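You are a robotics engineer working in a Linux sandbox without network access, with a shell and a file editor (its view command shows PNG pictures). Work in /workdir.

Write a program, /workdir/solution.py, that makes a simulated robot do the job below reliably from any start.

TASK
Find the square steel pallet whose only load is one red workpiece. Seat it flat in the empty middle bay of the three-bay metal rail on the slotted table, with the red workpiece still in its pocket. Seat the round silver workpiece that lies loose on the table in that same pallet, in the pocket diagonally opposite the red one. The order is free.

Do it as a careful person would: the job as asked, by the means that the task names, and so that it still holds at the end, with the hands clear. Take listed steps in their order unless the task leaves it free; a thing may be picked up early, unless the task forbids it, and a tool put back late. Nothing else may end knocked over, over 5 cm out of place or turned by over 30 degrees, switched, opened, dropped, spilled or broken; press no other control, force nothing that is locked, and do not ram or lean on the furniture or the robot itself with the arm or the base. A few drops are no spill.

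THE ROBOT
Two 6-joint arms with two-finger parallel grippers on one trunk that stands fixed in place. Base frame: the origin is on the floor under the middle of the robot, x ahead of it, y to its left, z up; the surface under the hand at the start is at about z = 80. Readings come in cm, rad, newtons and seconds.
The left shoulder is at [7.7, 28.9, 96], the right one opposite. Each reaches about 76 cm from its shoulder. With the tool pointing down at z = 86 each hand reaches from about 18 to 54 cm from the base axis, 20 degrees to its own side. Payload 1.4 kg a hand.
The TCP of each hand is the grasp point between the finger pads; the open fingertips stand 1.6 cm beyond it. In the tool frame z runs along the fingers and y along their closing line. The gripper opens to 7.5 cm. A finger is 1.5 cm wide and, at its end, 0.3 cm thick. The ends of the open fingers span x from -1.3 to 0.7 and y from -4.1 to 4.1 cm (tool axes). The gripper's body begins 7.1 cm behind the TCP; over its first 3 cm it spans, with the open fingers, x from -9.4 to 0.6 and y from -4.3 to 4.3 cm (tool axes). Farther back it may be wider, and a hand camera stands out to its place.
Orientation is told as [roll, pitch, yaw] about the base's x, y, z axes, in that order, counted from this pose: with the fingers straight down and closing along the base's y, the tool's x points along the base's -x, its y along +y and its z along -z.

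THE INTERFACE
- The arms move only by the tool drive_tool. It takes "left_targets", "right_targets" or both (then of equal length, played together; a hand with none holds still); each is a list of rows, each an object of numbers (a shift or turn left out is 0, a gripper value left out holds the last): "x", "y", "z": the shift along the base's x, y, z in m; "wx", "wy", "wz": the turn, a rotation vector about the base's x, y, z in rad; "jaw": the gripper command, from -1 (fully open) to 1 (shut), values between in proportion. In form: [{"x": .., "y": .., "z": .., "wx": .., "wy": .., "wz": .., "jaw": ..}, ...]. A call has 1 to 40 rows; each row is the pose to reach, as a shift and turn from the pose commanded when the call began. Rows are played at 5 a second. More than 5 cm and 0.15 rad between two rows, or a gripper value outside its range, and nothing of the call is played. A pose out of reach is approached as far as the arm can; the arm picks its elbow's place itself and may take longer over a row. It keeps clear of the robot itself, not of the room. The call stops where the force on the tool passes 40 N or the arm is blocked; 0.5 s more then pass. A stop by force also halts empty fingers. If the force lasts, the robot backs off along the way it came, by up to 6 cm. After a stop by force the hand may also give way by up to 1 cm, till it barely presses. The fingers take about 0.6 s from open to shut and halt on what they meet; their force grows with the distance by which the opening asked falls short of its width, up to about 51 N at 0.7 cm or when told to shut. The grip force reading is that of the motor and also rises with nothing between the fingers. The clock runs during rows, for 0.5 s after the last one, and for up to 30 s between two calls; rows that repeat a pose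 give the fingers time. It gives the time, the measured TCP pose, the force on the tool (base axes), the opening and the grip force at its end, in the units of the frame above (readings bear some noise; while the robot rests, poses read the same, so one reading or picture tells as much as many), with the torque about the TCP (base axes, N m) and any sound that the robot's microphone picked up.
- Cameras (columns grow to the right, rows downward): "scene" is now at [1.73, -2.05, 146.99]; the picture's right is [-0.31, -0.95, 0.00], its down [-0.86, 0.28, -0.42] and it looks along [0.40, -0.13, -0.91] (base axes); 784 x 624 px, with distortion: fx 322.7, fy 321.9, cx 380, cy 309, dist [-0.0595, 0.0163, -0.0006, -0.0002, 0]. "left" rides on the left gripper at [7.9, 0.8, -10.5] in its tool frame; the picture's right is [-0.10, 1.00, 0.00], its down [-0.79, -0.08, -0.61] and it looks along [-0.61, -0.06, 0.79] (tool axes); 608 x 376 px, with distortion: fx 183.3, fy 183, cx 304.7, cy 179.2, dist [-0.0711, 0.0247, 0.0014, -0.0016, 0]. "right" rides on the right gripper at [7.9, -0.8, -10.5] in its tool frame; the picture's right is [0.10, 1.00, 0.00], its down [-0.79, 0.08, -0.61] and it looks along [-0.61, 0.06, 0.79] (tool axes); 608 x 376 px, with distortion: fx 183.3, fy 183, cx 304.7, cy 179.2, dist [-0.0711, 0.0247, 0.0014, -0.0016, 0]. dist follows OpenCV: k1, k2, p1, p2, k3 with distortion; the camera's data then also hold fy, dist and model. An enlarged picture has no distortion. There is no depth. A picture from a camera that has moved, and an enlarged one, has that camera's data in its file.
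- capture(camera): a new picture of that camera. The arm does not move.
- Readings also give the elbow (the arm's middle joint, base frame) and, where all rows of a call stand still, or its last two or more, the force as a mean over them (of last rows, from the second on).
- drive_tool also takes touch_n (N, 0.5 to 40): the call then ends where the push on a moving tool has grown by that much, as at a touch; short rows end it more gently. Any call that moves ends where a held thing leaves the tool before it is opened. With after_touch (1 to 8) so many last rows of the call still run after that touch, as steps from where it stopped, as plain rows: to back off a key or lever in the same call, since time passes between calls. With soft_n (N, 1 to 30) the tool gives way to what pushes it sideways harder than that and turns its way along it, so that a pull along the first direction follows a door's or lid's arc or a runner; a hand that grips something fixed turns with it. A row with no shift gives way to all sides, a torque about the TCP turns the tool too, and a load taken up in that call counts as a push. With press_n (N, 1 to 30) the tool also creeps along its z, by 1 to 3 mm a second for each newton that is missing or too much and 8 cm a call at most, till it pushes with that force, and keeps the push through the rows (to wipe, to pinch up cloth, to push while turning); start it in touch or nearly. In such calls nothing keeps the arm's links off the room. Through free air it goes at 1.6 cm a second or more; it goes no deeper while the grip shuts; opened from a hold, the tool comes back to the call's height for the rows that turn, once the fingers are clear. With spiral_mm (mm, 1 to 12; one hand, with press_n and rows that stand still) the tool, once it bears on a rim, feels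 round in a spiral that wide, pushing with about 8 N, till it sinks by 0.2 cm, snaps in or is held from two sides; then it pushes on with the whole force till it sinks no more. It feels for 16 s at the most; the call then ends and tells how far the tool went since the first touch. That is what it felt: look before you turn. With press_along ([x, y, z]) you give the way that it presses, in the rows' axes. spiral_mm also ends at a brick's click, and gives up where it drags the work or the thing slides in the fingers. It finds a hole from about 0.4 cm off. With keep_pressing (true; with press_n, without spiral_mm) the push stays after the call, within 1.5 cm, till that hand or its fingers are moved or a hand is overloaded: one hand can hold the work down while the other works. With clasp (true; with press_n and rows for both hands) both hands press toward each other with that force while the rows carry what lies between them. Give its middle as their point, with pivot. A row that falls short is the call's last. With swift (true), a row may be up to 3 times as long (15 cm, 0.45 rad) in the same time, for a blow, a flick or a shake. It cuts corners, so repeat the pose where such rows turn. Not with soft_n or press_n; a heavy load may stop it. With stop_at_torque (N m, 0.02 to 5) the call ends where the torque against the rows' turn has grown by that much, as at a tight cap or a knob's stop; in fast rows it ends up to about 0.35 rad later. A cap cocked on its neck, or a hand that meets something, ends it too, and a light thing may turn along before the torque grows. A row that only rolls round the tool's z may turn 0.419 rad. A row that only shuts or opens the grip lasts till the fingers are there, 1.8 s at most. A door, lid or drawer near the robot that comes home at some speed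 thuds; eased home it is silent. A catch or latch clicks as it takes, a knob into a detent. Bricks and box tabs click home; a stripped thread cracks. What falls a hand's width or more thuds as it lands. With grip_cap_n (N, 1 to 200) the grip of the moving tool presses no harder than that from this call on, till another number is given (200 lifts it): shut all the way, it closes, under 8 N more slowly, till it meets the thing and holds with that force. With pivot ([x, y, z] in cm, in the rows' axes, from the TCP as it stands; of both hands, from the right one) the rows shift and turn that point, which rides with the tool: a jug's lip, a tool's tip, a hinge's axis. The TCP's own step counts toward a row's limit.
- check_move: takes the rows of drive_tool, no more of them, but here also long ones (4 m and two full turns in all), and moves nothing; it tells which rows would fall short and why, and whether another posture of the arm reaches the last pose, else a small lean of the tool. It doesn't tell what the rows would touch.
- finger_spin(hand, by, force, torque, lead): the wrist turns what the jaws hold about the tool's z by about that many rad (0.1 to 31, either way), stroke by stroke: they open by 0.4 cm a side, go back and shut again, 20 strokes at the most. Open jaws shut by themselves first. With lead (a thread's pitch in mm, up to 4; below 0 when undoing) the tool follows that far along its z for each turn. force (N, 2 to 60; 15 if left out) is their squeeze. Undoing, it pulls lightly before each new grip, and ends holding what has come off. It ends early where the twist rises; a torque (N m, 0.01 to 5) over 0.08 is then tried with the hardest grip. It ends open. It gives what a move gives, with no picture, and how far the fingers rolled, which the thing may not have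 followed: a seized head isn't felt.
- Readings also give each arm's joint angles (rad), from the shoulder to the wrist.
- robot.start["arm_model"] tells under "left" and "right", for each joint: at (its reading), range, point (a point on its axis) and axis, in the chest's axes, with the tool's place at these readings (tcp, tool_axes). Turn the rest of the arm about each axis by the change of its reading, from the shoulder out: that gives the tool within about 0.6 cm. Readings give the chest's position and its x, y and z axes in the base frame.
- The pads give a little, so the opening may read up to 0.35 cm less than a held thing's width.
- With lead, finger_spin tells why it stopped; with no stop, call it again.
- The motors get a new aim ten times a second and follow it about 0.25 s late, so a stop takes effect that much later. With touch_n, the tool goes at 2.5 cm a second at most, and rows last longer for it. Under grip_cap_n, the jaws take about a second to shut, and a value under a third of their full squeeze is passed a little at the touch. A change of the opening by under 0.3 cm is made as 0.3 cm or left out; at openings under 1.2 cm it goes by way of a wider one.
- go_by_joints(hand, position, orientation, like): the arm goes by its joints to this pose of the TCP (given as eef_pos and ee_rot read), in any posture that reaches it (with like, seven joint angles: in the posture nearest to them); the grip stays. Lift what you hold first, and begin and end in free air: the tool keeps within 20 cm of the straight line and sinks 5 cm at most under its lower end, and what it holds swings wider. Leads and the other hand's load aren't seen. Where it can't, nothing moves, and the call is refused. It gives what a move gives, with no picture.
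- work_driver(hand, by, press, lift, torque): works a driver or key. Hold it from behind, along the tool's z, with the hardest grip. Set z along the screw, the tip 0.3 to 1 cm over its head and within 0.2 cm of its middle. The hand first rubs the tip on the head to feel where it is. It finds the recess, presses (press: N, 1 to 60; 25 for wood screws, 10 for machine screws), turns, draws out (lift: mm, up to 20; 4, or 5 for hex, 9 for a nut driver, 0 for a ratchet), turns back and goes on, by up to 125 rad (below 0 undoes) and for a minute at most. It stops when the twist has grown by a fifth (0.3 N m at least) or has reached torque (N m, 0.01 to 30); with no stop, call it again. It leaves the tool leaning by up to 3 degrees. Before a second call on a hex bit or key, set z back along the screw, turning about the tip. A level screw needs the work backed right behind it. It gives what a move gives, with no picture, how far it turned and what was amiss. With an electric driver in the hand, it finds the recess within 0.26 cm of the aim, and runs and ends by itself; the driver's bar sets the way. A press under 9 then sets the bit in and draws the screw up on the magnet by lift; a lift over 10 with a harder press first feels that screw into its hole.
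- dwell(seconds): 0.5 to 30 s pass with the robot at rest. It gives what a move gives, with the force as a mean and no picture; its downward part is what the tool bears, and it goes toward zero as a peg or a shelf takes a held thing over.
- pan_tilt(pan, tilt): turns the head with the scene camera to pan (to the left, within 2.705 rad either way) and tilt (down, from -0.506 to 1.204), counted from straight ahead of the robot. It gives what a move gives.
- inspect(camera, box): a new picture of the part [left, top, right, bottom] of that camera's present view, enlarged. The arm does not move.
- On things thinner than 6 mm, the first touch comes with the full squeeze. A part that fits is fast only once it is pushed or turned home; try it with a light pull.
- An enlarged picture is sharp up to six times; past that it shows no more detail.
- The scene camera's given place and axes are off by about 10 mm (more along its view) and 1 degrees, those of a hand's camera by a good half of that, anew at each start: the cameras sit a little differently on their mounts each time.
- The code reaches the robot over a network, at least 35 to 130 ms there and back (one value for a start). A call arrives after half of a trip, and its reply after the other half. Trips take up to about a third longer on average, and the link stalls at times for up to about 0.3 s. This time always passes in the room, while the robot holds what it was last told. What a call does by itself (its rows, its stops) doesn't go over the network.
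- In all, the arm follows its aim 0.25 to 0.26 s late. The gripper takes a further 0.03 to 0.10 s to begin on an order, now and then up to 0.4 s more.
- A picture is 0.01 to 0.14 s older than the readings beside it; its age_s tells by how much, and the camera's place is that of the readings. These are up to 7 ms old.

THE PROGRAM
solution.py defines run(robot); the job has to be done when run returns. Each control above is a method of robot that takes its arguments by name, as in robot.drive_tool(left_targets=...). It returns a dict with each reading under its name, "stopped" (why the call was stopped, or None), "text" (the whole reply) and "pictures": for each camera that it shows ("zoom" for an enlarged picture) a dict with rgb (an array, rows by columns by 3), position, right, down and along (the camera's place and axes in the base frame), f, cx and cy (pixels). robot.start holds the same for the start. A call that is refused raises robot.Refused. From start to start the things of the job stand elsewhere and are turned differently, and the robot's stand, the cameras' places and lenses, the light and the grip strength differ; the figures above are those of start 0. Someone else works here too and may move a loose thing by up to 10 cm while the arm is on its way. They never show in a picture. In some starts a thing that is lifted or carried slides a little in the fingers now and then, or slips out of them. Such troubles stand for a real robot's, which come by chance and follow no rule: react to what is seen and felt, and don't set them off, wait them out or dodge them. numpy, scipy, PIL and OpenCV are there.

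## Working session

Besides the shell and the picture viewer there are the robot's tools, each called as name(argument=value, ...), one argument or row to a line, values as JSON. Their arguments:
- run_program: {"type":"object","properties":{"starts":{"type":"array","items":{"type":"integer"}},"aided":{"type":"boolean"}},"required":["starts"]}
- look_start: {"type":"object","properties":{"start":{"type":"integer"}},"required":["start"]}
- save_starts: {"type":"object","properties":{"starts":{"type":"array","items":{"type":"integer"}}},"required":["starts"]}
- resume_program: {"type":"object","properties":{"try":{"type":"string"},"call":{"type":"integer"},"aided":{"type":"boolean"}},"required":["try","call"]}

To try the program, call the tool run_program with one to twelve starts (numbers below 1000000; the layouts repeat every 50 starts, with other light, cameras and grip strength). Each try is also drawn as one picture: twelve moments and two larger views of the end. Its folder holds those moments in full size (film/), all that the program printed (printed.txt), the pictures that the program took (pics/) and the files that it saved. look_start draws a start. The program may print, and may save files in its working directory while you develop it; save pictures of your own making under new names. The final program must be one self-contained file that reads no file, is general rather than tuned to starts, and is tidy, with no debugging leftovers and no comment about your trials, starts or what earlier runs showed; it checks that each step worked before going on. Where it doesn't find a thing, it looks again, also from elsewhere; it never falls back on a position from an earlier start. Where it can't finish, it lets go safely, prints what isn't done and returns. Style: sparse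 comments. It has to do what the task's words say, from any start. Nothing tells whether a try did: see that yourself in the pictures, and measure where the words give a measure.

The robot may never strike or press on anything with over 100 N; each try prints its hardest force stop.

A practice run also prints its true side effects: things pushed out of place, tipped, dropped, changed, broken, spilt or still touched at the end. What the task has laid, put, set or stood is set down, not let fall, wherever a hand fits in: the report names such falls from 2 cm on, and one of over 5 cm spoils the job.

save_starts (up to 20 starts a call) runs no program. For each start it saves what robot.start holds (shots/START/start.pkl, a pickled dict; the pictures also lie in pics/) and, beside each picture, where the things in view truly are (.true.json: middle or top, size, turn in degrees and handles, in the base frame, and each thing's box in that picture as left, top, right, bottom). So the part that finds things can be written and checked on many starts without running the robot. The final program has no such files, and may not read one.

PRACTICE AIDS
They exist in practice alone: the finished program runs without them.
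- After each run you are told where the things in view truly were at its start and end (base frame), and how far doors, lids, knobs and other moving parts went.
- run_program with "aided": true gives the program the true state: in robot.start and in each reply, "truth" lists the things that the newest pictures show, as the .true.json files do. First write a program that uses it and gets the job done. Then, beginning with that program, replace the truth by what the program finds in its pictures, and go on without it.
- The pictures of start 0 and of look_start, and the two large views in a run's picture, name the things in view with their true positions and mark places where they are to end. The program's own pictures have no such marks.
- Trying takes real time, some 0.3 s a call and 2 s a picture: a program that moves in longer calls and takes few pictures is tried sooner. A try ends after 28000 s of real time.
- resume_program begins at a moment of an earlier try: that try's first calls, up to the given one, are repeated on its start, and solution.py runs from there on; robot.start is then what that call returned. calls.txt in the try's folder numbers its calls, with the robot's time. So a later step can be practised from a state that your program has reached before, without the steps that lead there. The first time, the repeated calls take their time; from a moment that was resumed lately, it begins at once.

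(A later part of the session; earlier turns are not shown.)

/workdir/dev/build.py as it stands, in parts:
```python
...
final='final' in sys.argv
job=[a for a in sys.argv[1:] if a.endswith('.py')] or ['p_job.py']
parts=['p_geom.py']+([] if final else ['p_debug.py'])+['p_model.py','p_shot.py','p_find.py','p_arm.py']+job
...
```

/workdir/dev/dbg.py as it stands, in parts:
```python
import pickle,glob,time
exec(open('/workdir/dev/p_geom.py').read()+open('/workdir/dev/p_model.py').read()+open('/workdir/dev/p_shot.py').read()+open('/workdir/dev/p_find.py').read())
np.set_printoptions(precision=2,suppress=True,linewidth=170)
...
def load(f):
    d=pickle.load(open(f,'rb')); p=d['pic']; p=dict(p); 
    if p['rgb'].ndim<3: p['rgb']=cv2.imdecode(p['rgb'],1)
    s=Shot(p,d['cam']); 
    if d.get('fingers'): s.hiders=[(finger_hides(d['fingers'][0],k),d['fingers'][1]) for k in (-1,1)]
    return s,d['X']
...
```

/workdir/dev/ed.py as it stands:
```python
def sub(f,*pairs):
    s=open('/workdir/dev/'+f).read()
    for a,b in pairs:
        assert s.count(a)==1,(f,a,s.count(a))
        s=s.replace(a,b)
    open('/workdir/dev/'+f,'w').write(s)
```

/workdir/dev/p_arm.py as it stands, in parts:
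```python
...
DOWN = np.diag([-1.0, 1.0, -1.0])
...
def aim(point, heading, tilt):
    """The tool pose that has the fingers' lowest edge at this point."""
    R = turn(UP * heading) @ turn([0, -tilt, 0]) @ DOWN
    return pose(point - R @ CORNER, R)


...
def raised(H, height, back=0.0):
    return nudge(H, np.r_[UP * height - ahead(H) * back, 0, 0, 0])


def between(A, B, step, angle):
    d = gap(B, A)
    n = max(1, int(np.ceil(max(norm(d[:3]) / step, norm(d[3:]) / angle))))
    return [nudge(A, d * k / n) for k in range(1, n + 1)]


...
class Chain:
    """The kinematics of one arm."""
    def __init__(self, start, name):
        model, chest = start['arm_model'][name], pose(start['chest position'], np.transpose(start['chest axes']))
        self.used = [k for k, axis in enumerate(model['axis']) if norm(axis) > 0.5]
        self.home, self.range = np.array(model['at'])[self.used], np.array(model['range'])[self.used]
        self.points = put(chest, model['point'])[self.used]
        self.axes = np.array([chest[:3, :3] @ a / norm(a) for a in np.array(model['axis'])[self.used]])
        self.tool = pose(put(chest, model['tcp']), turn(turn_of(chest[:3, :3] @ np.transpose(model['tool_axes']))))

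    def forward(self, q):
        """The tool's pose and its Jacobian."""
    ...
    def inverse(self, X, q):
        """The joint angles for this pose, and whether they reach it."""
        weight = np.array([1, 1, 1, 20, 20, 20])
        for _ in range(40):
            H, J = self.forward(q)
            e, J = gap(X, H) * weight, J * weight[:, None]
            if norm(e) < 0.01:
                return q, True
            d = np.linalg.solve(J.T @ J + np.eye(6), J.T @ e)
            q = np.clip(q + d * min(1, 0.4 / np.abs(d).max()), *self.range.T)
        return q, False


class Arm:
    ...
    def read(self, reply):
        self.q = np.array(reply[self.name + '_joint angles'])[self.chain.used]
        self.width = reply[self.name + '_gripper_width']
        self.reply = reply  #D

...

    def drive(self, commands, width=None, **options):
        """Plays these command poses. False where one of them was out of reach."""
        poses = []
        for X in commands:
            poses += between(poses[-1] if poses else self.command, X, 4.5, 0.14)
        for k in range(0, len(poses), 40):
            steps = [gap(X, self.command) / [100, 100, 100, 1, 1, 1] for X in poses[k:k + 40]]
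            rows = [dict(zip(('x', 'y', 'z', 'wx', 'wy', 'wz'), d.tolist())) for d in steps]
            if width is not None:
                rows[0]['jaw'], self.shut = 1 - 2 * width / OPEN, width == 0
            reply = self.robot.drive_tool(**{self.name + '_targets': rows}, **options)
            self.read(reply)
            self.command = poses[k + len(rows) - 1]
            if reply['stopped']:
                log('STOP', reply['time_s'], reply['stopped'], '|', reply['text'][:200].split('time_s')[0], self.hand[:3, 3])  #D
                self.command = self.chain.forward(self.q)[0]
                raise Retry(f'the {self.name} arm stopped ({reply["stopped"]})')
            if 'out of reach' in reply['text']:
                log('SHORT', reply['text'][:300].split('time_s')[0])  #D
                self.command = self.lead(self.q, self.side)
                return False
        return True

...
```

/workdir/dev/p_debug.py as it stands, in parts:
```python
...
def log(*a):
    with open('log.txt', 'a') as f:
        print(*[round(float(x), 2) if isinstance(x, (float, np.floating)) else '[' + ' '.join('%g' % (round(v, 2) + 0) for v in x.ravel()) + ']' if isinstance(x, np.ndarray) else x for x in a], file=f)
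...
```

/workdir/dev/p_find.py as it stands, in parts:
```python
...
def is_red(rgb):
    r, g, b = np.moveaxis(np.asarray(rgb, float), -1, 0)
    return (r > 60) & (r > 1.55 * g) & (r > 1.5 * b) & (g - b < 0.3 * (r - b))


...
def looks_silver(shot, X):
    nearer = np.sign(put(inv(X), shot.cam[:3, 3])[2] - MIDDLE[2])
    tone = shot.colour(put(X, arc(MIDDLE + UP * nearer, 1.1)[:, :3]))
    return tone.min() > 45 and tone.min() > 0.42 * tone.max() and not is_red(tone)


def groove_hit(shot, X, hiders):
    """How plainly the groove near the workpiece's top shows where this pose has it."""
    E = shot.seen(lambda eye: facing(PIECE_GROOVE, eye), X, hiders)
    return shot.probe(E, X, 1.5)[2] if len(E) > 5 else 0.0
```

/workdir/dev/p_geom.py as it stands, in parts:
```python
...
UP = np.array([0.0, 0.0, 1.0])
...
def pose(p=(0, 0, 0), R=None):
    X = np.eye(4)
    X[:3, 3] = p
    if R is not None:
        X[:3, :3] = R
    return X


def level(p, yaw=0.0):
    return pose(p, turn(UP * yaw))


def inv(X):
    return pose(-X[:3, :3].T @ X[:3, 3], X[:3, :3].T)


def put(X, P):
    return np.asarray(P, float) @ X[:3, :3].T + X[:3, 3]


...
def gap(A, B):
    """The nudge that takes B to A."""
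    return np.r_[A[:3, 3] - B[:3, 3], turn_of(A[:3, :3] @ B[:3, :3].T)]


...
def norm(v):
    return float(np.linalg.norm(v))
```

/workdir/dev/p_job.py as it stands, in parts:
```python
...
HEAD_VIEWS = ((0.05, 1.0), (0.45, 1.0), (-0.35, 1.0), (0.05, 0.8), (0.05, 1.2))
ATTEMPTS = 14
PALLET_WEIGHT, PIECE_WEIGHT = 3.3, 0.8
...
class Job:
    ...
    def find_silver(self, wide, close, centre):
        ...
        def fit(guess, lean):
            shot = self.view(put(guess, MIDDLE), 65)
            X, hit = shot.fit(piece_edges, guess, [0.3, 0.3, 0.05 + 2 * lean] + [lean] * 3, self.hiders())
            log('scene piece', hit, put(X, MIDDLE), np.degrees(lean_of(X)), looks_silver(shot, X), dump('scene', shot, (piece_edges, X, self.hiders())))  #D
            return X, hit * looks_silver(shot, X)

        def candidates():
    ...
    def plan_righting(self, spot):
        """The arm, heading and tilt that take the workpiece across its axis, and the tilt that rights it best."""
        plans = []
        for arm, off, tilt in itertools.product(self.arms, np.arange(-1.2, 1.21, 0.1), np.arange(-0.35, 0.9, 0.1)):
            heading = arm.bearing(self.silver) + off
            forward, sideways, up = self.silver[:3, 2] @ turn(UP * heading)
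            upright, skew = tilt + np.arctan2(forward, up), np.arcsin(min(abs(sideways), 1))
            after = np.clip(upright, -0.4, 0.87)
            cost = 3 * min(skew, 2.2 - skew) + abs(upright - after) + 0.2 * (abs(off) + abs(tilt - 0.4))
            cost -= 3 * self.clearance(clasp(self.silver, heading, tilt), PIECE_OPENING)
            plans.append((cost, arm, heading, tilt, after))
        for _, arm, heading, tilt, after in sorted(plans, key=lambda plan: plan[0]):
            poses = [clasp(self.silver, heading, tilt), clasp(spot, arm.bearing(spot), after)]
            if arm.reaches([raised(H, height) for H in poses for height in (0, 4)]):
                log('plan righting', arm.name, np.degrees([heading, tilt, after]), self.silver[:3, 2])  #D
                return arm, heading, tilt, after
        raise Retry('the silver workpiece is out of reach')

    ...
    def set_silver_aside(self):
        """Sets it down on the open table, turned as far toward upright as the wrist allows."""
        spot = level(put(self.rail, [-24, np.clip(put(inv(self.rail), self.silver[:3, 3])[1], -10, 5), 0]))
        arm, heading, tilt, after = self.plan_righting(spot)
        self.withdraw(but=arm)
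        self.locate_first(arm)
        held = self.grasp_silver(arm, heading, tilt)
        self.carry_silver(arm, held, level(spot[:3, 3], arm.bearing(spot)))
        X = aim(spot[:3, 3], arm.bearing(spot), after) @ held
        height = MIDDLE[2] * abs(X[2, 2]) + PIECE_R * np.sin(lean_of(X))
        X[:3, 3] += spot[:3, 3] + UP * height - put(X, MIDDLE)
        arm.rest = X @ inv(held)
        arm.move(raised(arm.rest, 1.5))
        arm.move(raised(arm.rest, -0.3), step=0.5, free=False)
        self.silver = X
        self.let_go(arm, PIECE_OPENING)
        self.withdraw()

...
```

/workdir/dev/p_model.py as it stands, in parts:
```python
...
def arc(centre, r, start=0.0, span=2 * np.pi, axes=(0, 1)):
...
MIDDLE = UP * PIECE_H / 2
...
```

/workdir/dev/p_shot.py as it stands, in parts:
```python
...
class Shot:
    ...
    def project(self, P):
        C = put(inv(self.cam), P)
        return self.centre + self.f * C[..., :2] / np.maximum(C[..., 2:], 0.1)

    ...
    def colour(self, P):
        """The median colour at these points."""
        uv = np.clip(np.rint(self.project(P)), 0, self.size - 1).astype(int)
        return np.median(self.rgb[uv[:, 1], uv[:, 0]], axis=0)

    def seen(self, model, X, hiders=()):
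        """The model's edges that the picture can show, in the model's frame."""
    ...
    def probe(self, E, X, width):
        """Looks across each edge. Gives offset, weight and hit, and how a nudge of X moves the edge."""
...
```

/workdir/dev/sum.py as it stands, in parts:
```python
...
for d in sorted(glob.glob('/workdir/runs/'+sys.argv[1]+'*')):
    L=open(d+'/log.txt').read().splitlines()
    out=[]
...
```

View /workdir/pics/m1.png

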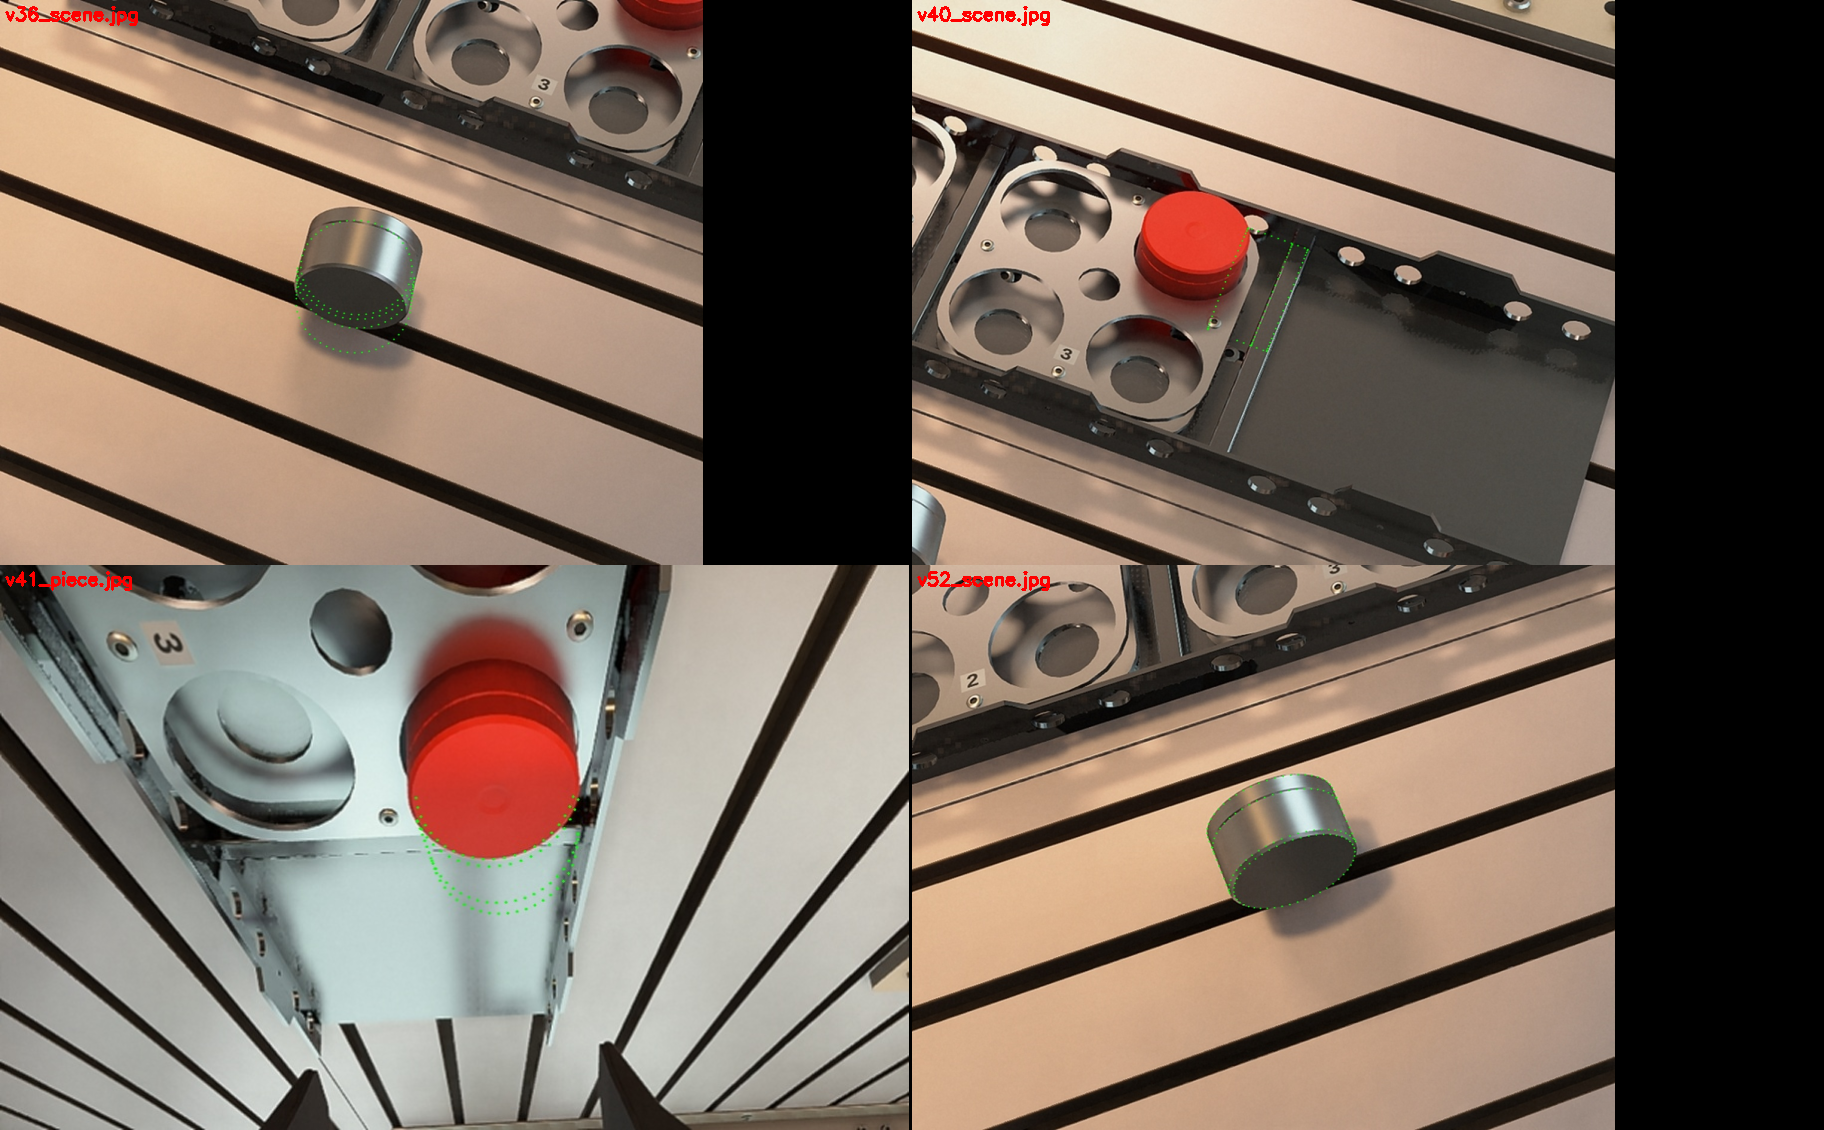

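```bash
cd /workdir/dev; cat > t12.py <<'E'
exec(open('dbg.py').read())
import re
def worst(shot,X):
    E=shot.seen(piece_edges,X)
    d=shot.project(put(X,E[:,:3]))-shot.project(put(X,MIDDLE))
    r=[]
    for a in np.arange(8)*np.pi/4:
        m=d@[np.cos(a),np.sin(a)]>0.3*np.linalg.norm(d,axis=1)
        r.append(shot.probe(E[m],X,1)[2] if m.sum()>3 else 0)
    return min(r)
for run in sorted(glob.glob('/workdir/runs/01[789]*')):
    print(run)
    for l in open(run+'/log.txt'):
        if l.startswith('scene piece') and float(l.split()[2])>0.38:
            v=l.split()[-1]; f=run+'/v%02d_scene.pkl'%int(v[1:])
            s,X=load(f); X=X[0]
            nearer = np.sign(put(inv(X), s.cam[:3, 3])[2] - MIDDLE[2])
            print('  ',l.strip()[12:], 'worst %.2f'%worst(s,X), s.colour(put(X, arc(MIDDLE + UP * nearer, 1.1)[:, :3])))
E
python3 t12.py; ls /workdir/shots | head -3
```

```text
/workdir/runs/017_start13
   0.71 [34.54 7.6 80.03] 0.24 True v2 worst 0.57 [233.5 178.5 114.5]
   0.73 [33.57 16.91 80.05] 0.37 True v12 worst 0.64 [253.  253.  208.5]
   0.67 [42.28 10.09 80.01] 0.36 True v17 worst 0.50 [232.5 179.5 123. ]
   0.58 [57.3 1.07 81.23] 0.6 False v25 worst 0.40 [252.   68.   47.5]
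   0.51 [52.16 6.38 80.94] 1.19 True v26 worst 0.33 [217. 170. 133.]
   0.4 [57.63 1.08 80.96] 3.63 False v36 worst 0.15 [248.5  63.   41.5]
   0.43 [57.6 1.03 80.96] 0.88 False v47 worst 0.10 [253.  72.  53.]
   0.41 [57.61 1.07 80.98] 3.41 False v55 worst 0.14 [242.  58.  34.]
   0.41 [57.64 1.05 80.92] 2.99 False v62 worst 0.11 [251.   67.5  46.5]
   0.43 [57.56 1.05 81.01] 0.85 False v91 worst 0.10 [251.5  71.5  53. ]
   0.39 [57.44 1.04 81.16] 2.95 False v100 worst 0.16 [242.  57.  34.]
   0.4 [57.58 1.07 80.98] 2.37 False v118 worst 0.11 [243.5  57.5  34.5]
   0.39 [57.64 1.14 80.94] 5.61 False v126 worst 0.11 [246.   60.5  38. ]
   0.42 [57.6 1.04 80.97] 1.29 False v136 worst 0.08 [253.  73.  54.]
   0.39 [57.6 1.08 80.99] 3.76 False v144 worst 0.12 [242.   57.   34.5]
   0.41 [57.65 1.08 80.92] 4.17 False v154 worst 0.10 [251.  68.  46.]
   0.39 [57.56 1.05 81] 1.81 False v162 worst 0.12 [242.5  56.5  33. ]
/workdir/runs/017_start51
   0.71 [42.49 4.8 80] 0.39 True v2 worst 0.56 [150. 124. 104.]
   0.69 [44.56 10.08 79.98] 0.36 True v13 worst 0.62 [172. 139. 111.]
   0.58 [55.09 11.86 81.24] 0.87 True v21 worst 0.48 [233. 185. 152.]
   0.6 [52.33 5.75 81] 0.63 False v29 worst 0.45 [255.  63.  42.]
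   0.39 [56.62 10.79 81.51] 3.47 True v32 worst 0.10 [198.5 206.5 198.5]
   0.6 [52.22 5.75 81.13] 0.54 False v37 worst 0.41 [255.   60.5  39. ]
   0.59 [52.22 5.7 81.14] 0.63 False v45 worst 0.46 [255.   65.   43.5]
   0.55 [51.37 5.54 82.13] 2.43 False v47 worst 0.44 [255.  65.  43.]
   0.59 [52.3 5.75 81.08] 0.42 False v53 worst 0.44 [255.   62.   41.5]
   0.61 [52.2 5.73 81.12] 0.69 False v61 worst 0.44 [255.  63.  41.]
   0.55 [51.32 5.66 82.11] 2.59 False v64 worst 0.44 [255.   63.5  41. ]
   0.61 [52.29 5.74 81.07] 0.43 False v69 worst 0.45 [255.  63.  41.]
   0.6 [52.22 5.76 81.12] 0.64 False v77 worst 0.44 [254.   61.   39.5]
   0.53 [51.15 5.69 82.36] 2.98 False v80 worst 0.44 [254.  62.  40.]
   0.6 [52.24 5.72 81.11] 0.57 False v85 worst 0.44 [255.   64.5  43. ]
   0.55 [51.38 5.57 82.11] 2.4 False v87 worst 0.44 [255.   64.   42.5]
   0.6 [52.31 5.75 81.09] 0.49 False v93 worst 0.42 [254.  61.  39.]
   0.54 [51.48 5.63 82.1] 2.03 False v94 worst 0.45 [254.5  61.   39. ]
   0.62 [52.2 5.74 81.11] 0.78 False v101 worst 0.46 [255.  64.  42.]
   0.54 [51.23 5.62 82.21] 2.75 False v102 worst 0.43 [255.   64.   42.5]
   0.6 [52.29 5.73 81.07] 0.33 False v109 worst 0.45 [255.  63.  41.]
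   0.39 [56.61 10.8 81.46] 2.86 True v110 worst 0.10 [195.5 203.  197. ]
   0.54 [51.23 5.59 82.31] 2.84 False v112 worst 0.43 [254.5  62.5  40.5]
   0.59 [52.2 5.76 81.15] 0.66 False v117 worst 0.42 [255.  62.  40.]
   0.52 [51.11 5.71 82.4] 3.21 False v119 worst 0.41 [255.  61.  40.]
   0.58 [52.26 5.71 81.09] 0.5 False v125 worst 0.44 [254.   63.   41.5]
   0.4 [56.78 10.8 81.22] 2.09 True v127 worst 0.18 [185.5 191.  184.5]
   0.63 [52.21 5.76 81.17] 0.83 False v133 worst 0.42 [255.  63.  41.]
   0.62 [52.22 5.74 81.09] 0.65 False v141 worst 0.50 [255.   63.5  42. ]
   0.53 [51.24 5.64 82.19] 2.69 False v143 worst 0.40 [255.  63.  42.]
   0.6 [52.3 5.75 81.04] 0.56 False v149 worst 0.45 [255.   62.5  40.5]
   0.53 [51.17 5.65 82.36] 3.09 False v150 worst 0.42 [255.   62.5  41. ]
   0.6 [52.26 5.78 81.08] 0.74 False v157 worst 0.42 [255.  61.  40.]
   0.52 [51.22 5.69 82.28] 2.91 False v160 worst 0.44 [255.  61.  40.]
/workdir/runs/018_start13
   0.75 [34.59 7.64 81.29] 0.15 True v2 worst 0.71 [236. 181. 116.]
   0.74 [28.7 11.91 81.31] 0.14 True v13 worst 0.63 [253.  249.  190.5]
   0.66 [51.99 7.08 82.96] 15.43 True v22 worst 0.63 [179.5 142.  111. ]
   0.73 [31.9 7.97 81.29] 0.15 True v28 worst 0.66 [242. 186. 118.]
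   0.67 [52.92 6.92 81.76] 0.1 True v33 worst 0.50 [230.5 183.5 145. ]
/workdir/runs/018_start51
   0.7 [42.48 4.8 81.28] 0.08 True v2 worst 0.64 [150.  124.5 104. ]
   0.73 [55.08 10.97 82.64] 0.89 True v19 worst 0.52 [229. 181. 149.]
   0.65 [57.27 11.28 82.51] 15.53 True v28 worst 0.54 [145.5 141.  131. ]
   0.73 [31.3 11.44 81.27] 0.12 True v34 worst 0.68 [178.5 140.  105.5]
   0.65 [59.67 8.92 82.75] 24.85 True v43 worst 0.46 [255.  201.5 140. ]
   0.72 [31.11 9.06 81.29] 0.2 True v49 worst 0.61 [181.  142.  105.5]
   0.71 [57.48 11.53 81.88] 0.63 True v58 worst 0.49 [254.  214.5 177.5]
/workdir/runs/019_start14
   0.66 [41.35 -0.95 81.29] 0.13 True v2 worst 0.61 [109. 102.  93.]
   0.58 [32.46 13.26 82.09] 90.25 True v24 worst 0.36 [94.  86.5 79.5]
   0.79 [30.66 13.96 81.28] 0.23 True v30 worst 0.74 [206.5 166.  112.5]
   0.61 [55.58 8.87 82.6] 92.73 True v40 worst 0.07 [87. 79. 71.]
   0.69 [40.18 17.16 82.11] 90.55 False v52 worst 0.61 [57.  51.5 45. ]
   0.39 [50.15 11.45 82.84] 35.95 True v62 worst 0.18 [86. 76. 67.]
   0.57 [55.77 8.82 82.58] 95.0 True v65 worst 0.11 [90. 81. 73.]
   0.41 [50.28 11.22 82.69] 36.18 True v72 worst 0.10 [86.  76.  67.5]
   0.4 [50.2 23.53 82.58] 38.16 True v73 worst 0.21 [92.5 79.5 68. ]
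   0.58 [55.75 8.81 82.59] 94.96 True v75 worst 0.10 [90. 80. 71.]
   0.71 [40.2 17.16 82.06] 90.29 False v85 worst 0.61 [49. 46. 41.]
   0.56 [55.67 8.81 82.57] 95.22 True v98 worst 0.08 [94.  83.5 74. ]
   0.54 [55.99 8.84 82.2] 95.18 True v108 worst 0.07 [94. 83. 74.]
   0.45 [55.59 8.86 82.59] 92.76 True v116 worst 0.06 [88.5 79.  71. ]
   0.56 [50.7 8.76 82.59] 92.76 True v117 worst 0.01 [85.5 78.  70. ]
   0.69 [40.19 17.16 82.11] 90.5 False v129 worst 0.61 [55.5 49.5 44.5]
   0.58 [55.76 8.81 82.6] 95.03 True v141 worst 0.09 [91. 80. 72.]
   0.67 [40.17 17.14 82.17] 90.46 False v152 worst 0.56 [49.5 46.  42. ]
   0.42 [51.19 38.49 82.09] 88.78 True v156 worst 0.01 [93. 80. 70.]
   0.69 [40.2 17.16 82.05] 90.26 False v166 worst 0.58 [49.5 46.  41.5]
   0.7 [40.16 17.14 82.13] 90.38 False v181 worst 0.61 [49. 46. 41.]
   0.46 [55.5 8.87 82.7] 92.75 True v192 worst 0.07 [88.  80.  71.5]
   0.55 [50.7 8.76 82.59] 92.73 True v193 worst 0.01 [85. 78. 70.]
   0.43 [54.61 8.87 82.53] 93.16 True v200 worst 0.04 [89. 80. 72.]
   0.56 [50.7 8.76 82.59] 92.69 True v202 worst 0.02 [85. 78. 70.]
   0.71 [40.18 17.16 82.1] 90.55 True v214 worst 0.63 [58.  51.  46.5]
/workdir/runs/019_start15
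   0.59 [35.02 2.34 81.3] 0.13 True v2 worst 0.31 [121.5 115.  106. ]
   0.4 [48.93 14.82 82.66] 55.35 False v20 worst 0.17 [45.  41.5 39. ]
   0.64 [34.19 13.46 82.14] 90.25 True v24 worst 0.44 [105.  99.  87.]
   0.79 [31.77 14.38 81.27] 0.19 True v30 worst 0.71 [226. 187. 131.]
   0.76 [43.47 14.46 81.27] 0.15 True v36 worst 0.68 [198.5 168.5 136.5]
   0.4 [48.93 14.82 82.66] 55.36 False v48 worst 0.17 [45.  42.  38.5]
   0.53 [54.21 8.85 82.54] 95.98 True v49 worst 0.07 [108.  98.  88.]
   0.39 [48.93 14.81 82.66] 55.41 False v59 worst 0.17 [45. 41. 38.]
   0.58 [38.63 15.92 82.2] 89.85 True v61 worst 0.43 [84.  90.  87.5]
   0.76 [31.42 14.26 81.28] 0.23 True v67 worst 0.69 [217.  177.5 125.5]
   0.77 [31.43 14.18 81.28] 0.21 True v73 worst 0.69 [217.  179.  126.5]
   0.74 [38.8 15.05 81.29] 0.16 True v79 worst 0.57 [209.5 173.  128.5]
   0.68 [41.72 13.99 81.28] 0.13 True v85 worst 0.62 [198.  167.5 131.5]
   0.72 [41.74 13.98 81.25] 179.85 True v88 worst 0.67 [195.  165.5 131.5]
   0.69 [41.5 14 81.27] 0.14 True v94 worst 0.59 [196.5 165.5 131. ]
   0.74 [41.51 13.99 81.27] 179.79 True v97 worst 0.68 [195.5 166.  131.5]
   0.64 [39.29 13.93 81.29] 0.13 True v103 worst 0.58 [197.5 166.  127. ]
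   0.71 [39.33 13.94 81.22] 179.91 True v106 worst 0.62 [199. 166. 127.]
   0.65 [39.29 13.93 81.29] 0.14 True v111 worst 0.59 [199.  166.5 127.5]
   0.71 [39.34 13.95 81.2] 179.96 True v114 worst 0.54 [199.5 166.5 127. ]
   0.64 [39.29 13.93 81.29] 0.12 True v119 worst 0.57 [199.5 167.  128. ]
   0.68 [39.38 13.97 81.13] 179.88 True v122 worst 0.53 [199.5 167.  127.5]
   0.64 [39.29 13.93 81.29] 0.12 True v127 worst 0.58 [199.5 166.5 127.5]
0
1
10
```

```bash
cd /workdir; d=runs/019_start15; grep -n "STOP\|SHORT\|RETRY\|plan\|DROP\|^  piece\|grip" $d/log.txt | cut -c1-200 | sed -n 20,120p
```

```text
82:SHORT 
87:plan silver left [-31.26 -15.52 18]
89:  piece 0.48 [-0.16 0.05 0.03 -0.79 -0.25 0] lean 0.67 corner [-1.33 -0.02 8.6] seat [-20.84 -2.68 -0.41] groove 0.28 0.23 v31
91:  piece 0.53 [0.04 -0.08 -0.19 -0.25 -0.07 0] lean 0.93 corner [-0.59 0.06 4.67] seat [-20.79 -2.76 -0.59] groove 0.41 0.14 v32
93:  piece 0.59 [-0.01 0.06 0.01 -0.04 -0.04 0] lean 0.97 corner [-0.57 0.04 1.21] seat [-20.8 -2.69 -0.59] groove 0.59 0.06 v33
94:left grip 0 -> 3.88 55.7 at [31.26 14.65 82.81] F [-1.6, -0.9, 1.6]
96:STOP 122.3 stopped in row 10 (left hand): the held thing left the tool; the commanded pose is now the measured one |  [47.53 16.33 87.27]
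97:RETRY the left arm stopped (stopped in row 10 (left hand): the held thing left the tool; the commanded pose is now the measured one)
102:plan silver left [-22.54 -15.52 18]
104:  piece 0.46 [0.03 -0.13 -0.31 -0.4 -0.19 0] lean 0.31 corner [-1.62 -0.05 8.05] seat [-8.95 -2.78 -0.76] groove 0.2 0.23 v37
106:  piece 0.54 [-0.02 0.02 0.11 -0.21 -0.41 0] lean 0.7 corner [-0.43 -0.09 4.04] seat [-8.97 -2.76 -0.65] groove 0.38 0.07 v38
108:  piece 0.62 [-0.06 0.05 0.07 0.06 -0.42 0] lean 1.01 corner [-0.48 -0.12 0.76] seat [-9.03 -2.71 -0.58] groove 0.53 0.08 v39
110:left grip 0 -> 3.88 56.0 at [42.91 14.77 82.64] F [-0.7, -0.9, 0.4]
115:DROP -4.2 0.0 4.4
116:left grip 5.5 -> 5.47 0.1 at [47.68 17.35 87.16] F [1.3, -0.6, -1.2]
117:RETRY forced drop
129:plan righting left [-91.22 25.78 49.85] [0.01 -0.99 -0.1]
131:  piece 0.35 [-1.56 2.4 -0.07 15.79 1.69 -14.3] lean 111.42 corner [2.33 1.8 7.24] seat [0.19 -4.62 2.14] groove 0.15 0.31 v50
132:RETRY the hand camera does not show the silver workpiece where it should be
145:plan righting left [-94.08 48.7 -22.92] [0.2 0.98 0]
147:  piece 0.48 [-0.21 0.22 -0.33 -0.3 0.06 -0.96] lean 90.15 corner [-2.19 0.48 6.36] seat [-14.28 -2.2 1.4] groove 0.31 0.25 v62
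149:  piece 0.54 [0.06 -0.09 -0.06 0.31 -0.07 0.78] lean 89.84 corner [-1.4 0.08 2.39] seat [-14.22 -2.29 1.34] groove 0.24 0.34 v63
151:  piece 0.71 [-0.02 0.28 -0.15 3.41 -2.63 -0.44] lean 85.96 corner [-0.95 0.18 -0.61] seat [-14.24 -2.01 1.19] groove 0.0 0.0 v64
152:left grip 0 -> 3.88 56.2 at [38.31 16.81 82.38] F [-0.4, 0.8, 1.1]
158:left grip 6.6 -> 6.57 0.2 at [31.42 14.2 82.94] F [-1.4, 2.0, 1.8]
164:plan silver left [-31.8 -15.52 18]
166:  piece 0.44 [-0.2 0.01 0.01 -0.67 -0.29 0] lean 0.53 corner [-1.34 -0.1 8.06] seat [-21.22 -2.85 -0.42] groove 0.21 0.17 v68
168:  piece 0.57 [0.07 0.03 -0.17 -0.27 -0.09 0] lean 0.82 corner [-0.61 0.07 4.4] seat [-21.16 -2.82 -0.6] groove 0.42 0.11 v69
170:  piece 0.59 [0.04 0.03 0.01 -0.03 -0.12 0] lean 0.89 corner [-0.51 0.11 1.09] seat [-21.12 -2.79 -0.59] groove 0.51 0.06 v70
171:left grip 0 -> 3.88 55.7 at [31.03 14.6 82.61] F [0.7, -1.3, 2.0]
173:STOP 218.1 stopped in row 1 (left hand): the held thing left the tool; the commanded pose is now the measured one |  [31.29 14.63 84.7]
174:RETRY the left arm stopped (stopped in row 1 (left hand): the held thing left the tool; the commanded pose is now the measured one)
179:plan silver left [-31.91 -15.52 18]
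181:  piece 0.46 [-0.16 0.06 -0.04 -0.48 -0.31 0] lean 0.36 corner [-1.31 -0.08 8.38] seat [-21.18 -2.87 -0.47] groove 0.34 0.13 v74
183:  piece 0.55 [0 -0.08 -0.11 -0.26 -0.13 0] lean 0.65 corner [-0.41 -0.11 4.41] seat [-21.18 -2.95 -0.58] groove 0.4 0.11 v75
185:  piece 0.59 [-0.09 -0.04 -0.04 -0.12 0.05 0] lean 0.74 corner [-0.51 -0.12 1.17] seat [-21.27 -2.99 -0.62] groove 0.53 0.04 v76
186:left grip 0 -> 3.88 55.3 at [30.85 14.23 82.76] F [1.1, 0.7, 1.7]
188:STOP 235.6 stopped in row 7 (left hand): the held thing left the tool; the commanded pose is now the measured one |  [41.97 15.76 86.48]
189:RETRY the left arm stopped (stopped in row 7 (left hand): the held thing left the tool; the commanded pose is now the measured one)
194:plan silver left [-24.53 -15.52 18]
196:  piece 0.49 [-0.09 -0.07 -0.19 -0.4 -0.19 0] lean 0.29 corner [-1.32 0.19 8.19] seat [-13.73 -2.13 -0.62] groove 0.23 0.16 v80
198:  piece 0.53 [-0.01 -0.01 0 -0.07 -0.2 0] lean 0.46 corner [-0.4 0.15 4.42] seat [-13.74 -2.14 -0.62] groove 0.38 0.14 v81
200:  piece 0.6 [-0.06 -0.02 0 0.02 -0.18 0] lean 0.58 corner [-0.54 0.12 1.19] seat [-13.8 -2.16 -0.62] groove 0.55 0.03 v82
201:left grip 0 -> 3.88 55.4 at [38.3 15.21 82.64] F [-1.2, 1.5, 2.1]
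206:DROP -3.6 -3.0 4.4
207:left grip 5.5 -> 5.47 0.0 at [48.43 14.08 87.3] F [5.2, -2.1, -0.7]
208:RETRY forced drop
213:plan silver left [-24.16 -15.52 18]
215:  piece 0.47 [-0.11 -0.13 -0.04 -0.69 -0.14 0] lean 0.57 corner [-1.46 0.02 8.16] seat [-10.84 -3.25 -0.48] groove 0.11 0.36 v86
216:RETRY the silver workpiece lies the other way up
220:plan righting left [10.01 48.7 -22.92] [0 -0.01 -1]
222:  piece 0.58 [0.19 0.11 0.07 -0.32 -0.8 0.01] lean 178.75 corner [-1.28 -0.2 5.59] seat [-10.66 -3.11 2.09] groove 0.41 0.11 v89
224:  piece 0.56 [0.01 0.01 -0.04 0.07 -0.06 0] lean 178.75 corner [0.07 -0.11 1.92] seat [-10.65 -3.1 2.05] groove 0.58 0.12 v90
226:  piece 0.62 [-0.09 0.02 -0.08 0.12 0.08 0] lean 178.89 corner [0.09 0 -1.43] seat [-10.74 -3.08 1.97] groove 0.55 0.0 v91
227:left grip 0 -> 3.88 56.2 at [41.12 13.83 82.61] F [-2.0, 0.1, 1.9]
228:STOP 280.7 stopped in row 3 (left hand): the held thing left the tool; the commanded pose is now the measured one |  [41.31 13.59 84.79]
229:RETRY the left arm stopped (stopped in row 3 (left hand): the held thing left the tool; the commanded pose is now the measured one)
234:plan silver left [-24.27 -15.52 18]
236:  piece 0.45 [-0.21 -0.11 -0.04 -0.78 -0.11 0] lean 0.67 corner [-1.27 -0.07 8.27] seat [-11.16 -3.22 -0.48] groove 0.1 0.34 v95
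237:RETRY the silver workpiece lies the other way up
241:plan righting left [4.13 48.7 -22.92] [0 -0.01 -1]
243:  piece 0.52 [0.27 0.11 0.04 -0.3 -0.64 0.01] lean 178.82 corner [-1.11 -0.29 5.43] seat [-10.89 -3.08 2.06] groove 0.4 0.11 v98
245:  piece 0.54 [-0.04 -0.01 -0.06 0 -0.01 0] lean 178.81 corner [0.12 -0.06 1.85] seat [-10.93 -3.1 2] groove 0.56 0.08 v99
247:  piece 0.66 [-0.02 -0.04 0 0.27 -0.11 0.01] lean 178.94 corner [0.14 0.01 -1.4] seat [-10.95 -3.14 2] groove 0.55 0.01 v100
248:left grip 0 -> 3.88 56.0 at [40.89 13.94 82.49] F [1.2, -1.7, 2.5]
250:STOP 307.4 stopped in row 6 (left hand): the held thing left the tool; the commanded pose is now the measured one |  [37.16 13.84 84.63]
251:RETRY the left arm stopped (stopped in row 6 (left hand): the held thing left the tool; the commanded pose is now the measured one)
256:plan silver left [-25.78 -15.52 18]
258:  piece 0.44 [-0.07 -0.1 -0.12 -0.33 -0.27 0] lean 0.31 corner [-1.3 0.07 8.35] seat [-13.22 -3.28 -0.54] groove 0.07 0.29 v104
259:RETRY the silver workpiece lies the other way up
263:plan righting left [-25.97 -14.32 49.85] [0 0 -1]
265:  piece 0.54 [-0.37 0.2 -0.02 -0.23 0.29 0] lean 179.56 corner [-1.37 -0.13 5.93] seat [-13.6 -3.08 1.93] groove 0.51 0.29 v107
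267:  piece 0.59 [0.12 -0.09 0.09 0.17 0 0] lean 179.73 corner [-1.1 -0.15 1.76] seat [-13.48 -3.17 2.02] groove 0.48 0.16 v108
268:RETRY the hand camera does not show the silver workpiece where it should be
273:plan silver left [-25.78 -15.52 18]
275:  piece 0.45 [-0.11 -0.05 -0.14 -0.35 -0.14 0] lean 0.24 corner [-1.25 -0.1 8.34] seat [-13.27 -3.23 -0.57] groove 0.06 0.3 v112
276:RETRY the silver workpiece lies the other way up
280:plan righting left [-25.92 -14.32 49.85] [0 0 -1]
282:  piece 0.55 [-0.37 0.16 0.02 -0.22 0.22 0] lean 179.55 corner [-1.39 -0.16 5.81] seat [-13.64 -3.05 1.95] groove 0.53 0.34 v115
284:  piece 0.59 [0.09 -0.03 -0.1 0.23 0.16 0] lean 179.66 corner [-1.03 -0.18 1.94] seat [-13.55 -3.09 1.86] groove 0.45 0.21 v116
285:RETRY the hand camera does not show the silver workpiece where it should be
290:plan silver left [-25.78 -15.52 18]
292:  piece 0.47 [-0.09 0 -0.22 -0.26 -0.24 0] lean 0.25 corner [-1.44 -0.18 7.97] seat [-13.24 -3.18 -0.65] groove 0.04 0.3 v120
293:RETRY the silver workpiece lies the other way up
297:plan righting left [-25.84 -14.32 49.85] [0 0 -1]
299:  piece 0.6 [-0.38 0.13 0.02 0.11 0.3 0] lean 179.9 corner [-1.88 0.09 5.58] seat [-13.63 -3.04 1.87] groove 0.51 0.26 v123
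301:  piece 0.57 [0.03 -0.11 0.01 0.09 0.07 0] lean 179.83 corner [-1.02 0.02 1.94] seat [-13.6 -3.15 1.88] groove 0.45 0.19 v124
302:RETRY the hand camera does not show the silver workpiece where it should be
307:plan silver left [-25.78 -15.52 18]
309:  piece 0.44 [-0.07 -0.03 -0.16 -0.24 -0.19 0] lean 0.19 corner [-1.53 -0.09 8.17] seat [-13.22 -3.21 -0.59] groove 0.05 0.29 v128
310:RETRY the silver workpiece lies the other way up
```

```bash
cd /workdir/dev; cat > t13.py <<'E'
exec(open('dbg.py').read()+open('p_arm.py').read())
st=pickle.load(open('/workdir/shots/0/start.pkl','rb'))
c=Chain(st,'left'); print(c.range, c.home)
def inv2(self,X,q):
    weight = np.array([1, 1, 1, 20, 20, 20])
    lo=self.range[:,0].copy(); lo[2]=0.25
    for n in range(60):
        H, J = self.forward(q)
        e, J = gap(X, H) * weight, J * weight[:, None]
        if norm(e) < 0.01:
            return q, True, n
        d = np.linalg.solve(J.T @ J + np.eye(6)*(0.1+12*norm(e)), J.T @ e)
        q = np.clip(q + d, lo, self.range[:,1])
    return q, False, n
H=aim(np.array([55.58,8.87,82.0]),np.radians(-84.9),np.radians(37.2)); H=raised(H,7,1); print(H[:3,3])
q,ok=c.inverse(H,c.home); print(q,ok); q2,ok,n=inv2(c,H,c.home); print(q2,ok,n)
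rise=94-H[2,3]
for goal in [raised(H,.3*rise),raised(H,rise,rise),pose([27,33,102],DOWN)]:
    for H in between(H,goal,4,.16):
        q,ok=c.inverse(H,q); q2,ok2,n=inv2(c,H,q2)
        print(H[:3,3],'|',ok,q,c.forward(q)[0][:3,3],'|',ok2,n,q2,c.forward(q2)[0][:3,3])
E
python3 t13.py
```

```text
[[-2.58  3.02]
 [-1.54  2.06]
 [ 0.03  3.05]
 [-1.54  1.54]
 [ 0.03  3.11]
 [-2.06  2.06]] [0.56 0.29 1.42 1.42 1.56 0.55]
[55.45 10.27 90.7 ]
[ 0.26  0.96  0.74  1.18  0.97 -1.14] True
[ 0.26  0.96  0.74  1.18  0.97 -1.14] True 9
[55.45 10.27 91.69] | True [ 0.26  0.97  0.68  1.23  0.97 -1.14] [55.45 10.27 91.69] | True 3 [ 0.26  0.97  0.68  1.23  0.97 -1.14] [55.45 10.27 91.69]
[55.31 11.92 92.84] | True [ 0.23  0.96  0.67  1.28  0.96 -1.17] [55.31 11.92 92.84] | True 3 [ 0.23  0.96  0.67  1.28  0.96 -1.17] [55.31 11.92 92.84]
[55.16 13.56 94.  ] | True [ 0.2   0.95  0.63  1.35  0.95 -1.21] [55.16 13.56 94.  ] | True 3 [ 0.2   0.95  0.63  1.35  0.95 -1.21] [55.16 13.56 94.  ]
[52.35 15.51 94.8 ] | True [ 0.19  0.74  0.96  1.21  1.02 -1.07] [52.34 15.51 94.8 ] | True 5 [ 0.19  0.74  0.96  1.21  1.02 -1.07] [52.35 15.51 94.8 ]
[49.53 17.45 95.6 ] | True [ 0.18  0.59  1.16  1.15  1.09 -0.93] [49.53 17.45 95.6 ] | True 4 [ 0.18  0.59  1.16  1.15  1.09 -0.93] [49.53 17.45 95.6 ]
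[46.71 19.39 96.4 ] | True [ 0.16  0.47  1.3   1.13  1.15 -0.8 ] [46.71 19.39 96.4 ] | True 3 [ 0.16  0.48  1.3   1.13  1.15 -0.8 ] [46.71 19.39 96.4 ]
[43.9  21.34 97.2 ] | True [ 0.14  0.37  1.41  1.14  1.22 -0.68] [43.89 21.34 97.2 ] | True 3 [ 0.14  0.37  1.41  1.14  1.22 -0.68] [43.9  21.34 97.2 ]
[41.08 23.28 98.  ] | True [ 0.12  0.28  1.49  1.17  1.28 -0.57] [41.08 23.28 98.  ] | True 3 [ 0.12  0.28  1.49  1.17  1.28 -0.57] [41.08 23.28 98.  ]
[38.26 25.23 98.8 ] | True [ 0.09  0.2   1.56  1.21  1.35 -0.46] [38.26 25.23 98.8 ] | True 3 [ 0.09  0.2   1.56  1.21  1.35 -0.46] [38.26 25.23 98.8 ]
[35.45 27.17 99.6 ] | True [ 0.06  0.12  1.61  1.27  1.41 -0.36] [35.45 27.17 99.6 ] | True 2 [ 0.06  0.13  1.61  1.27  1.41 -0.36] [35.45 27.17 99.6 ]
[ 32.63  29.11 100.4 ] | True [ 0.01  0.06  1.66  1.33  1.46 -0.27] [ 32.63  29.11 100.4 ] | True 2 [ 0.01  0.06  1.66  1.33  1.46 -0.27] [ 32.63  29.11 100.4 ]
[ 29.82  31.06 101.2 ] | True [-0.05 -0.    1.69  1.4   1.52 -0.19] [ 29.82  31.06 101.2 ] | True 2 [-0.05 -0.    1.69  1.4   1.52 -0.19] [ 29.82  31.06 101.2 ]
[ 27.  33. 102.] | True [-0.12 -0.05  1.72  1.48  1.57 -0.12] [ 27.  33. 102.] | True 2 [-0.12 -0.05  1.72  1.48  1.57 -0.12] [ 27.  33. 102.]
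```

```bash
cd /workdir/dev; sed -i 's/np.array(\[55.58,8.87,82.0\])/np.array([58.0,8.0,82.0])/' t13.py; python3 t13.py | head -9
```

```text
[[-2.58  3.02]
 [-1.54  2.06]
 [ 0.03  3.05]
 [-1.54  1.54]
 [ 0.03  3.11]
 [-2.06  2.06]] [0.56 0.29 1.42 1.42 1.56 0.55]
[57.87  9.4  90.7 ]
[ 0.27  1.27  0.15  1.45  0.97 -1.12] False
[ 0.27  1.22  0.25  1.39  0.97 -1.12] False 59
```

```bash
cd /workdir/dev; sed -i 's/np.array(\[58.0,8.0,82.0\])/np.array([57.3,8.3,82.0])/' t13.py; python3 t13.py | sed -n 7,16p
```

```text
[57.17  9.7  90.7 ]
[ 0.27  1.22  0.24  1.42  0.97 -1.13] False
[ 0.27  1.22  0.25  1.42  0.97 -1.13] False 59
[57.17  9.7  91.69] | False [ 0.27  1.2   0.24  1.43  0.97 -1.13] [57.03  9.73 91.63] | False 59 [ 0.27  1.2   0.25  1.43  0.97 -1.13] [56.96  9.75 91.49]
[57.03 11.35 92.84] | False [ 0.24  1.18  0.24  1.47  0.96 -1.16] [56.86 11.37 92.77] | False 59 [ 0.24  1.17  0.25  1.47  0.96 -1.16] [56.79 11.39 92.63]
[56.88 12.99 94.  ] | False [ 0.21  1.17  0.2   1.53  0.95 -1.2 ] [56.64 13.02 93.89] | False 59 [ 0.21  1.15  0.25  1.51  0.95 -1.2 ] [56.59 13.03 93.75]
[53.89 14.99 94.8 ] | False [ 0.19  2.06  0.03  1.54  1.   -1.14] [41.16 17.61 56.63] | True 11 [ 0.19  0.84  0.78  1.28  1.02 -1.06] [53.89 14.99 94.8 ]
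[50.9  16.99 95.6 ] | False [ 0.17  2.06  0.03  1.54  1.05 -1.01] [40.97 18.85 56.75] | True 4 [ 0.18  0.67  1.04  1.19  1.09 -0.93] [50.91 16.99 95.6 ]
[47.92 19.   96.4 ] | False [ 0.15  2.06  0.03  1.54  1.11 -0.88] [40.79 20.22 56.84] | True 4 [ 0.17  0.53  1.22  1.15  1.15 -0.8 ] [47.92 19.   96.4 ]
[44.93 21.   97.2 ] | False [ 0.14  2.06  0.03  1.54  1.18 -0.76] [40.66 21.64 56.93] | True 3 [ 0.15  0.42  1.35  1.15  1.22 -0.68] [44.93 21.   97.2 ]
```

```bash
cd /workdir/dev; cp p_arm.py p_arm_v1.py; cat > /tmp/e.py <<'E'
from ed import sub
sub('p_arm.py',
('''        """The joint angles for this pose, and whether they reach it."""
        weight = np.array([1, 1, 1, 20, 20, 20])
        for _ in range(40):
            H, J = self.forward(q)
            e, J = gap(X, H) * weight, J * weight[:, None]
            if norm(e) < 0.01:
                return q, True
            d = np.linalg.solve(J.T @ J + np.eye(6), J.T @ e)
            q = np.clip(q + d * min(1, 0.4 / np.abs(d).max()), *self.range.T)
        return q, False
''','''        """The joint angles that come nearest to this pose, and whether they reach it."""
        weight = np.array([1, 1, 1, 20, 20, 20])
        for _ in range(50):
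            H, J = self.forward(q)
            e, J = gap(X, H) * weight, J * weight[:, None]
            if norm(e) < 0.01:
                return q, True
            q, before = np.clip(q + np.linalg.solve(J.T @ J + 12 * norm(e) * np.eye(6), J.T @ e), *self.range.T), q
            if norm(q - before) < 1e-4 * norm(e):
                break
        return q, False
'''),
('''        self.points = put(chest''','''        self.range[2, 0] = 0.25  # the elbow stays bent
        self.points = put(chest'''),
('''    def drive(self, commands, width=None, **options):''','''    def drive(self, commands, width=None):'''),
('''(**{self.name + '_targets': rows}, **options)''','''(**{self.name + '_targets': rows})'''),
('''log('SHORT', reply['text'][:300].split('time_s')[0])''','''log('SHORT', [l for l in reply['text'].splitlines() if 'out of reach' in l])'''))
sub('p_find.py',
('''    nearer = np.sign(put(inv(X), shot.cam[:3, 3])[2] - MIDDLE[2])
    tone = shot.colour(put(X, arc(MIDDLE + UP * nearer, 1.1)[:, :3]))
    return tone.min() > 45 and tone.min() > 0.42 * tone.max() and not is_red(tone)
''','''    nearer = np.sign(put(inv(X), shot.cam[:3, 3])[2] - MIDDLE[2])
    tone = shot.colour(put(X, arc(MIDDLE + UP * nearer, 1.1)[:, :3]))
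    return tone.min() + 10 > 0.36 * tone.max() and not is_red(tone)


def weakest_side(shot, X):
    """The share of edges found on that side of the workpiece which shows the fewest."""
    E = shot.seen(piece_edges, X)
    x, y = (shot.project(put(X, E[:, :3])) - shot.project(put(X, MIDDLE))).T
    sides = [np.cos(np.arctan2(y, x) - a) > 0.3 for a in np.arange(8) * np.pi / 4]
    return min(shot.probe(E[side], X, 1)[2] if side.any() else 0.0 for side in sides)
'''))
sub('p_job.py',
('ATTEMPTS = 14','ATTEMPTS = 24'),
('''            return X, hit * looks_silver(shot, X)
''','''            if lean > 0.05:
                hit = min(hit, 2 * weakest_side(shot, X))
            return X, hit * looks_silver(shot, X)
'''),
('''for H in poses for height in (0, 4)]''','''for H in poses for height in (0, 7)]'''),
('''        spot = level(put(self.rail, [-24, np.clip(put(inv(self.rail), self.silver[:3, 3])[1], -10, 5), 0]))
''','''        y = np.clip(put(inv(self.rail), self.silver[:3, 3])[1], -10, 5)
        spot = level(put(self.rail, [np.clip(36 - self.rail[0, 3], -24, -18), y, 0]))
'''))
E
PYTHONPATH=. python3 /tmp/e.py; cat > t14.py <<'E'
exec(open('dbg.py').read()+open('p_arm_v1.py').read()); Old=Chain
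exec(open('p_arm.py').read())
st=pickle.load(open('/workdir/shots/0/start.pkl','rb'))
r=np.random.default_rng(1)
for name in ('left','right'):
    a,b=Old(st,name),Chain(st,name); T=np.zeros((2,2),int); ta=tb=0; worst=0
    for i in range(600):
        H=aim(np.array([r.uniform(25,68),r.uniform(-15,20),r.uniform(81,92)]),r.uniform(-1.6,1.6),r.uniform(-.4,.9))
        t=time.time(); qa,oa=a.inverse(H,a.home); ta+=time.time()-t; t=time.time(); qb,ob=b.inverse(H,b.home); tb+=time.time()-t
        good=lambda q,o: bool(o and q[2]>.45 and np.abs(q[:,None]-a.range).min()>.1)
        T[int(good(qa,oa)),int(good(qb,ob))]+=1
        if good(qa,oa)!=good(qb,ob): print(H[:3,3],qa,oa,qb,ob,gap(H,b.forward(qb)[0]))
    print(T,ta,tb)
E
python3 t14.py
```

```text
[[323   0]
 [  0 277]] 2.420034646987915 1.0843393802642822
[[398   0]
 [  0 202]] 2.840181827545166 1.1976571083068848
```

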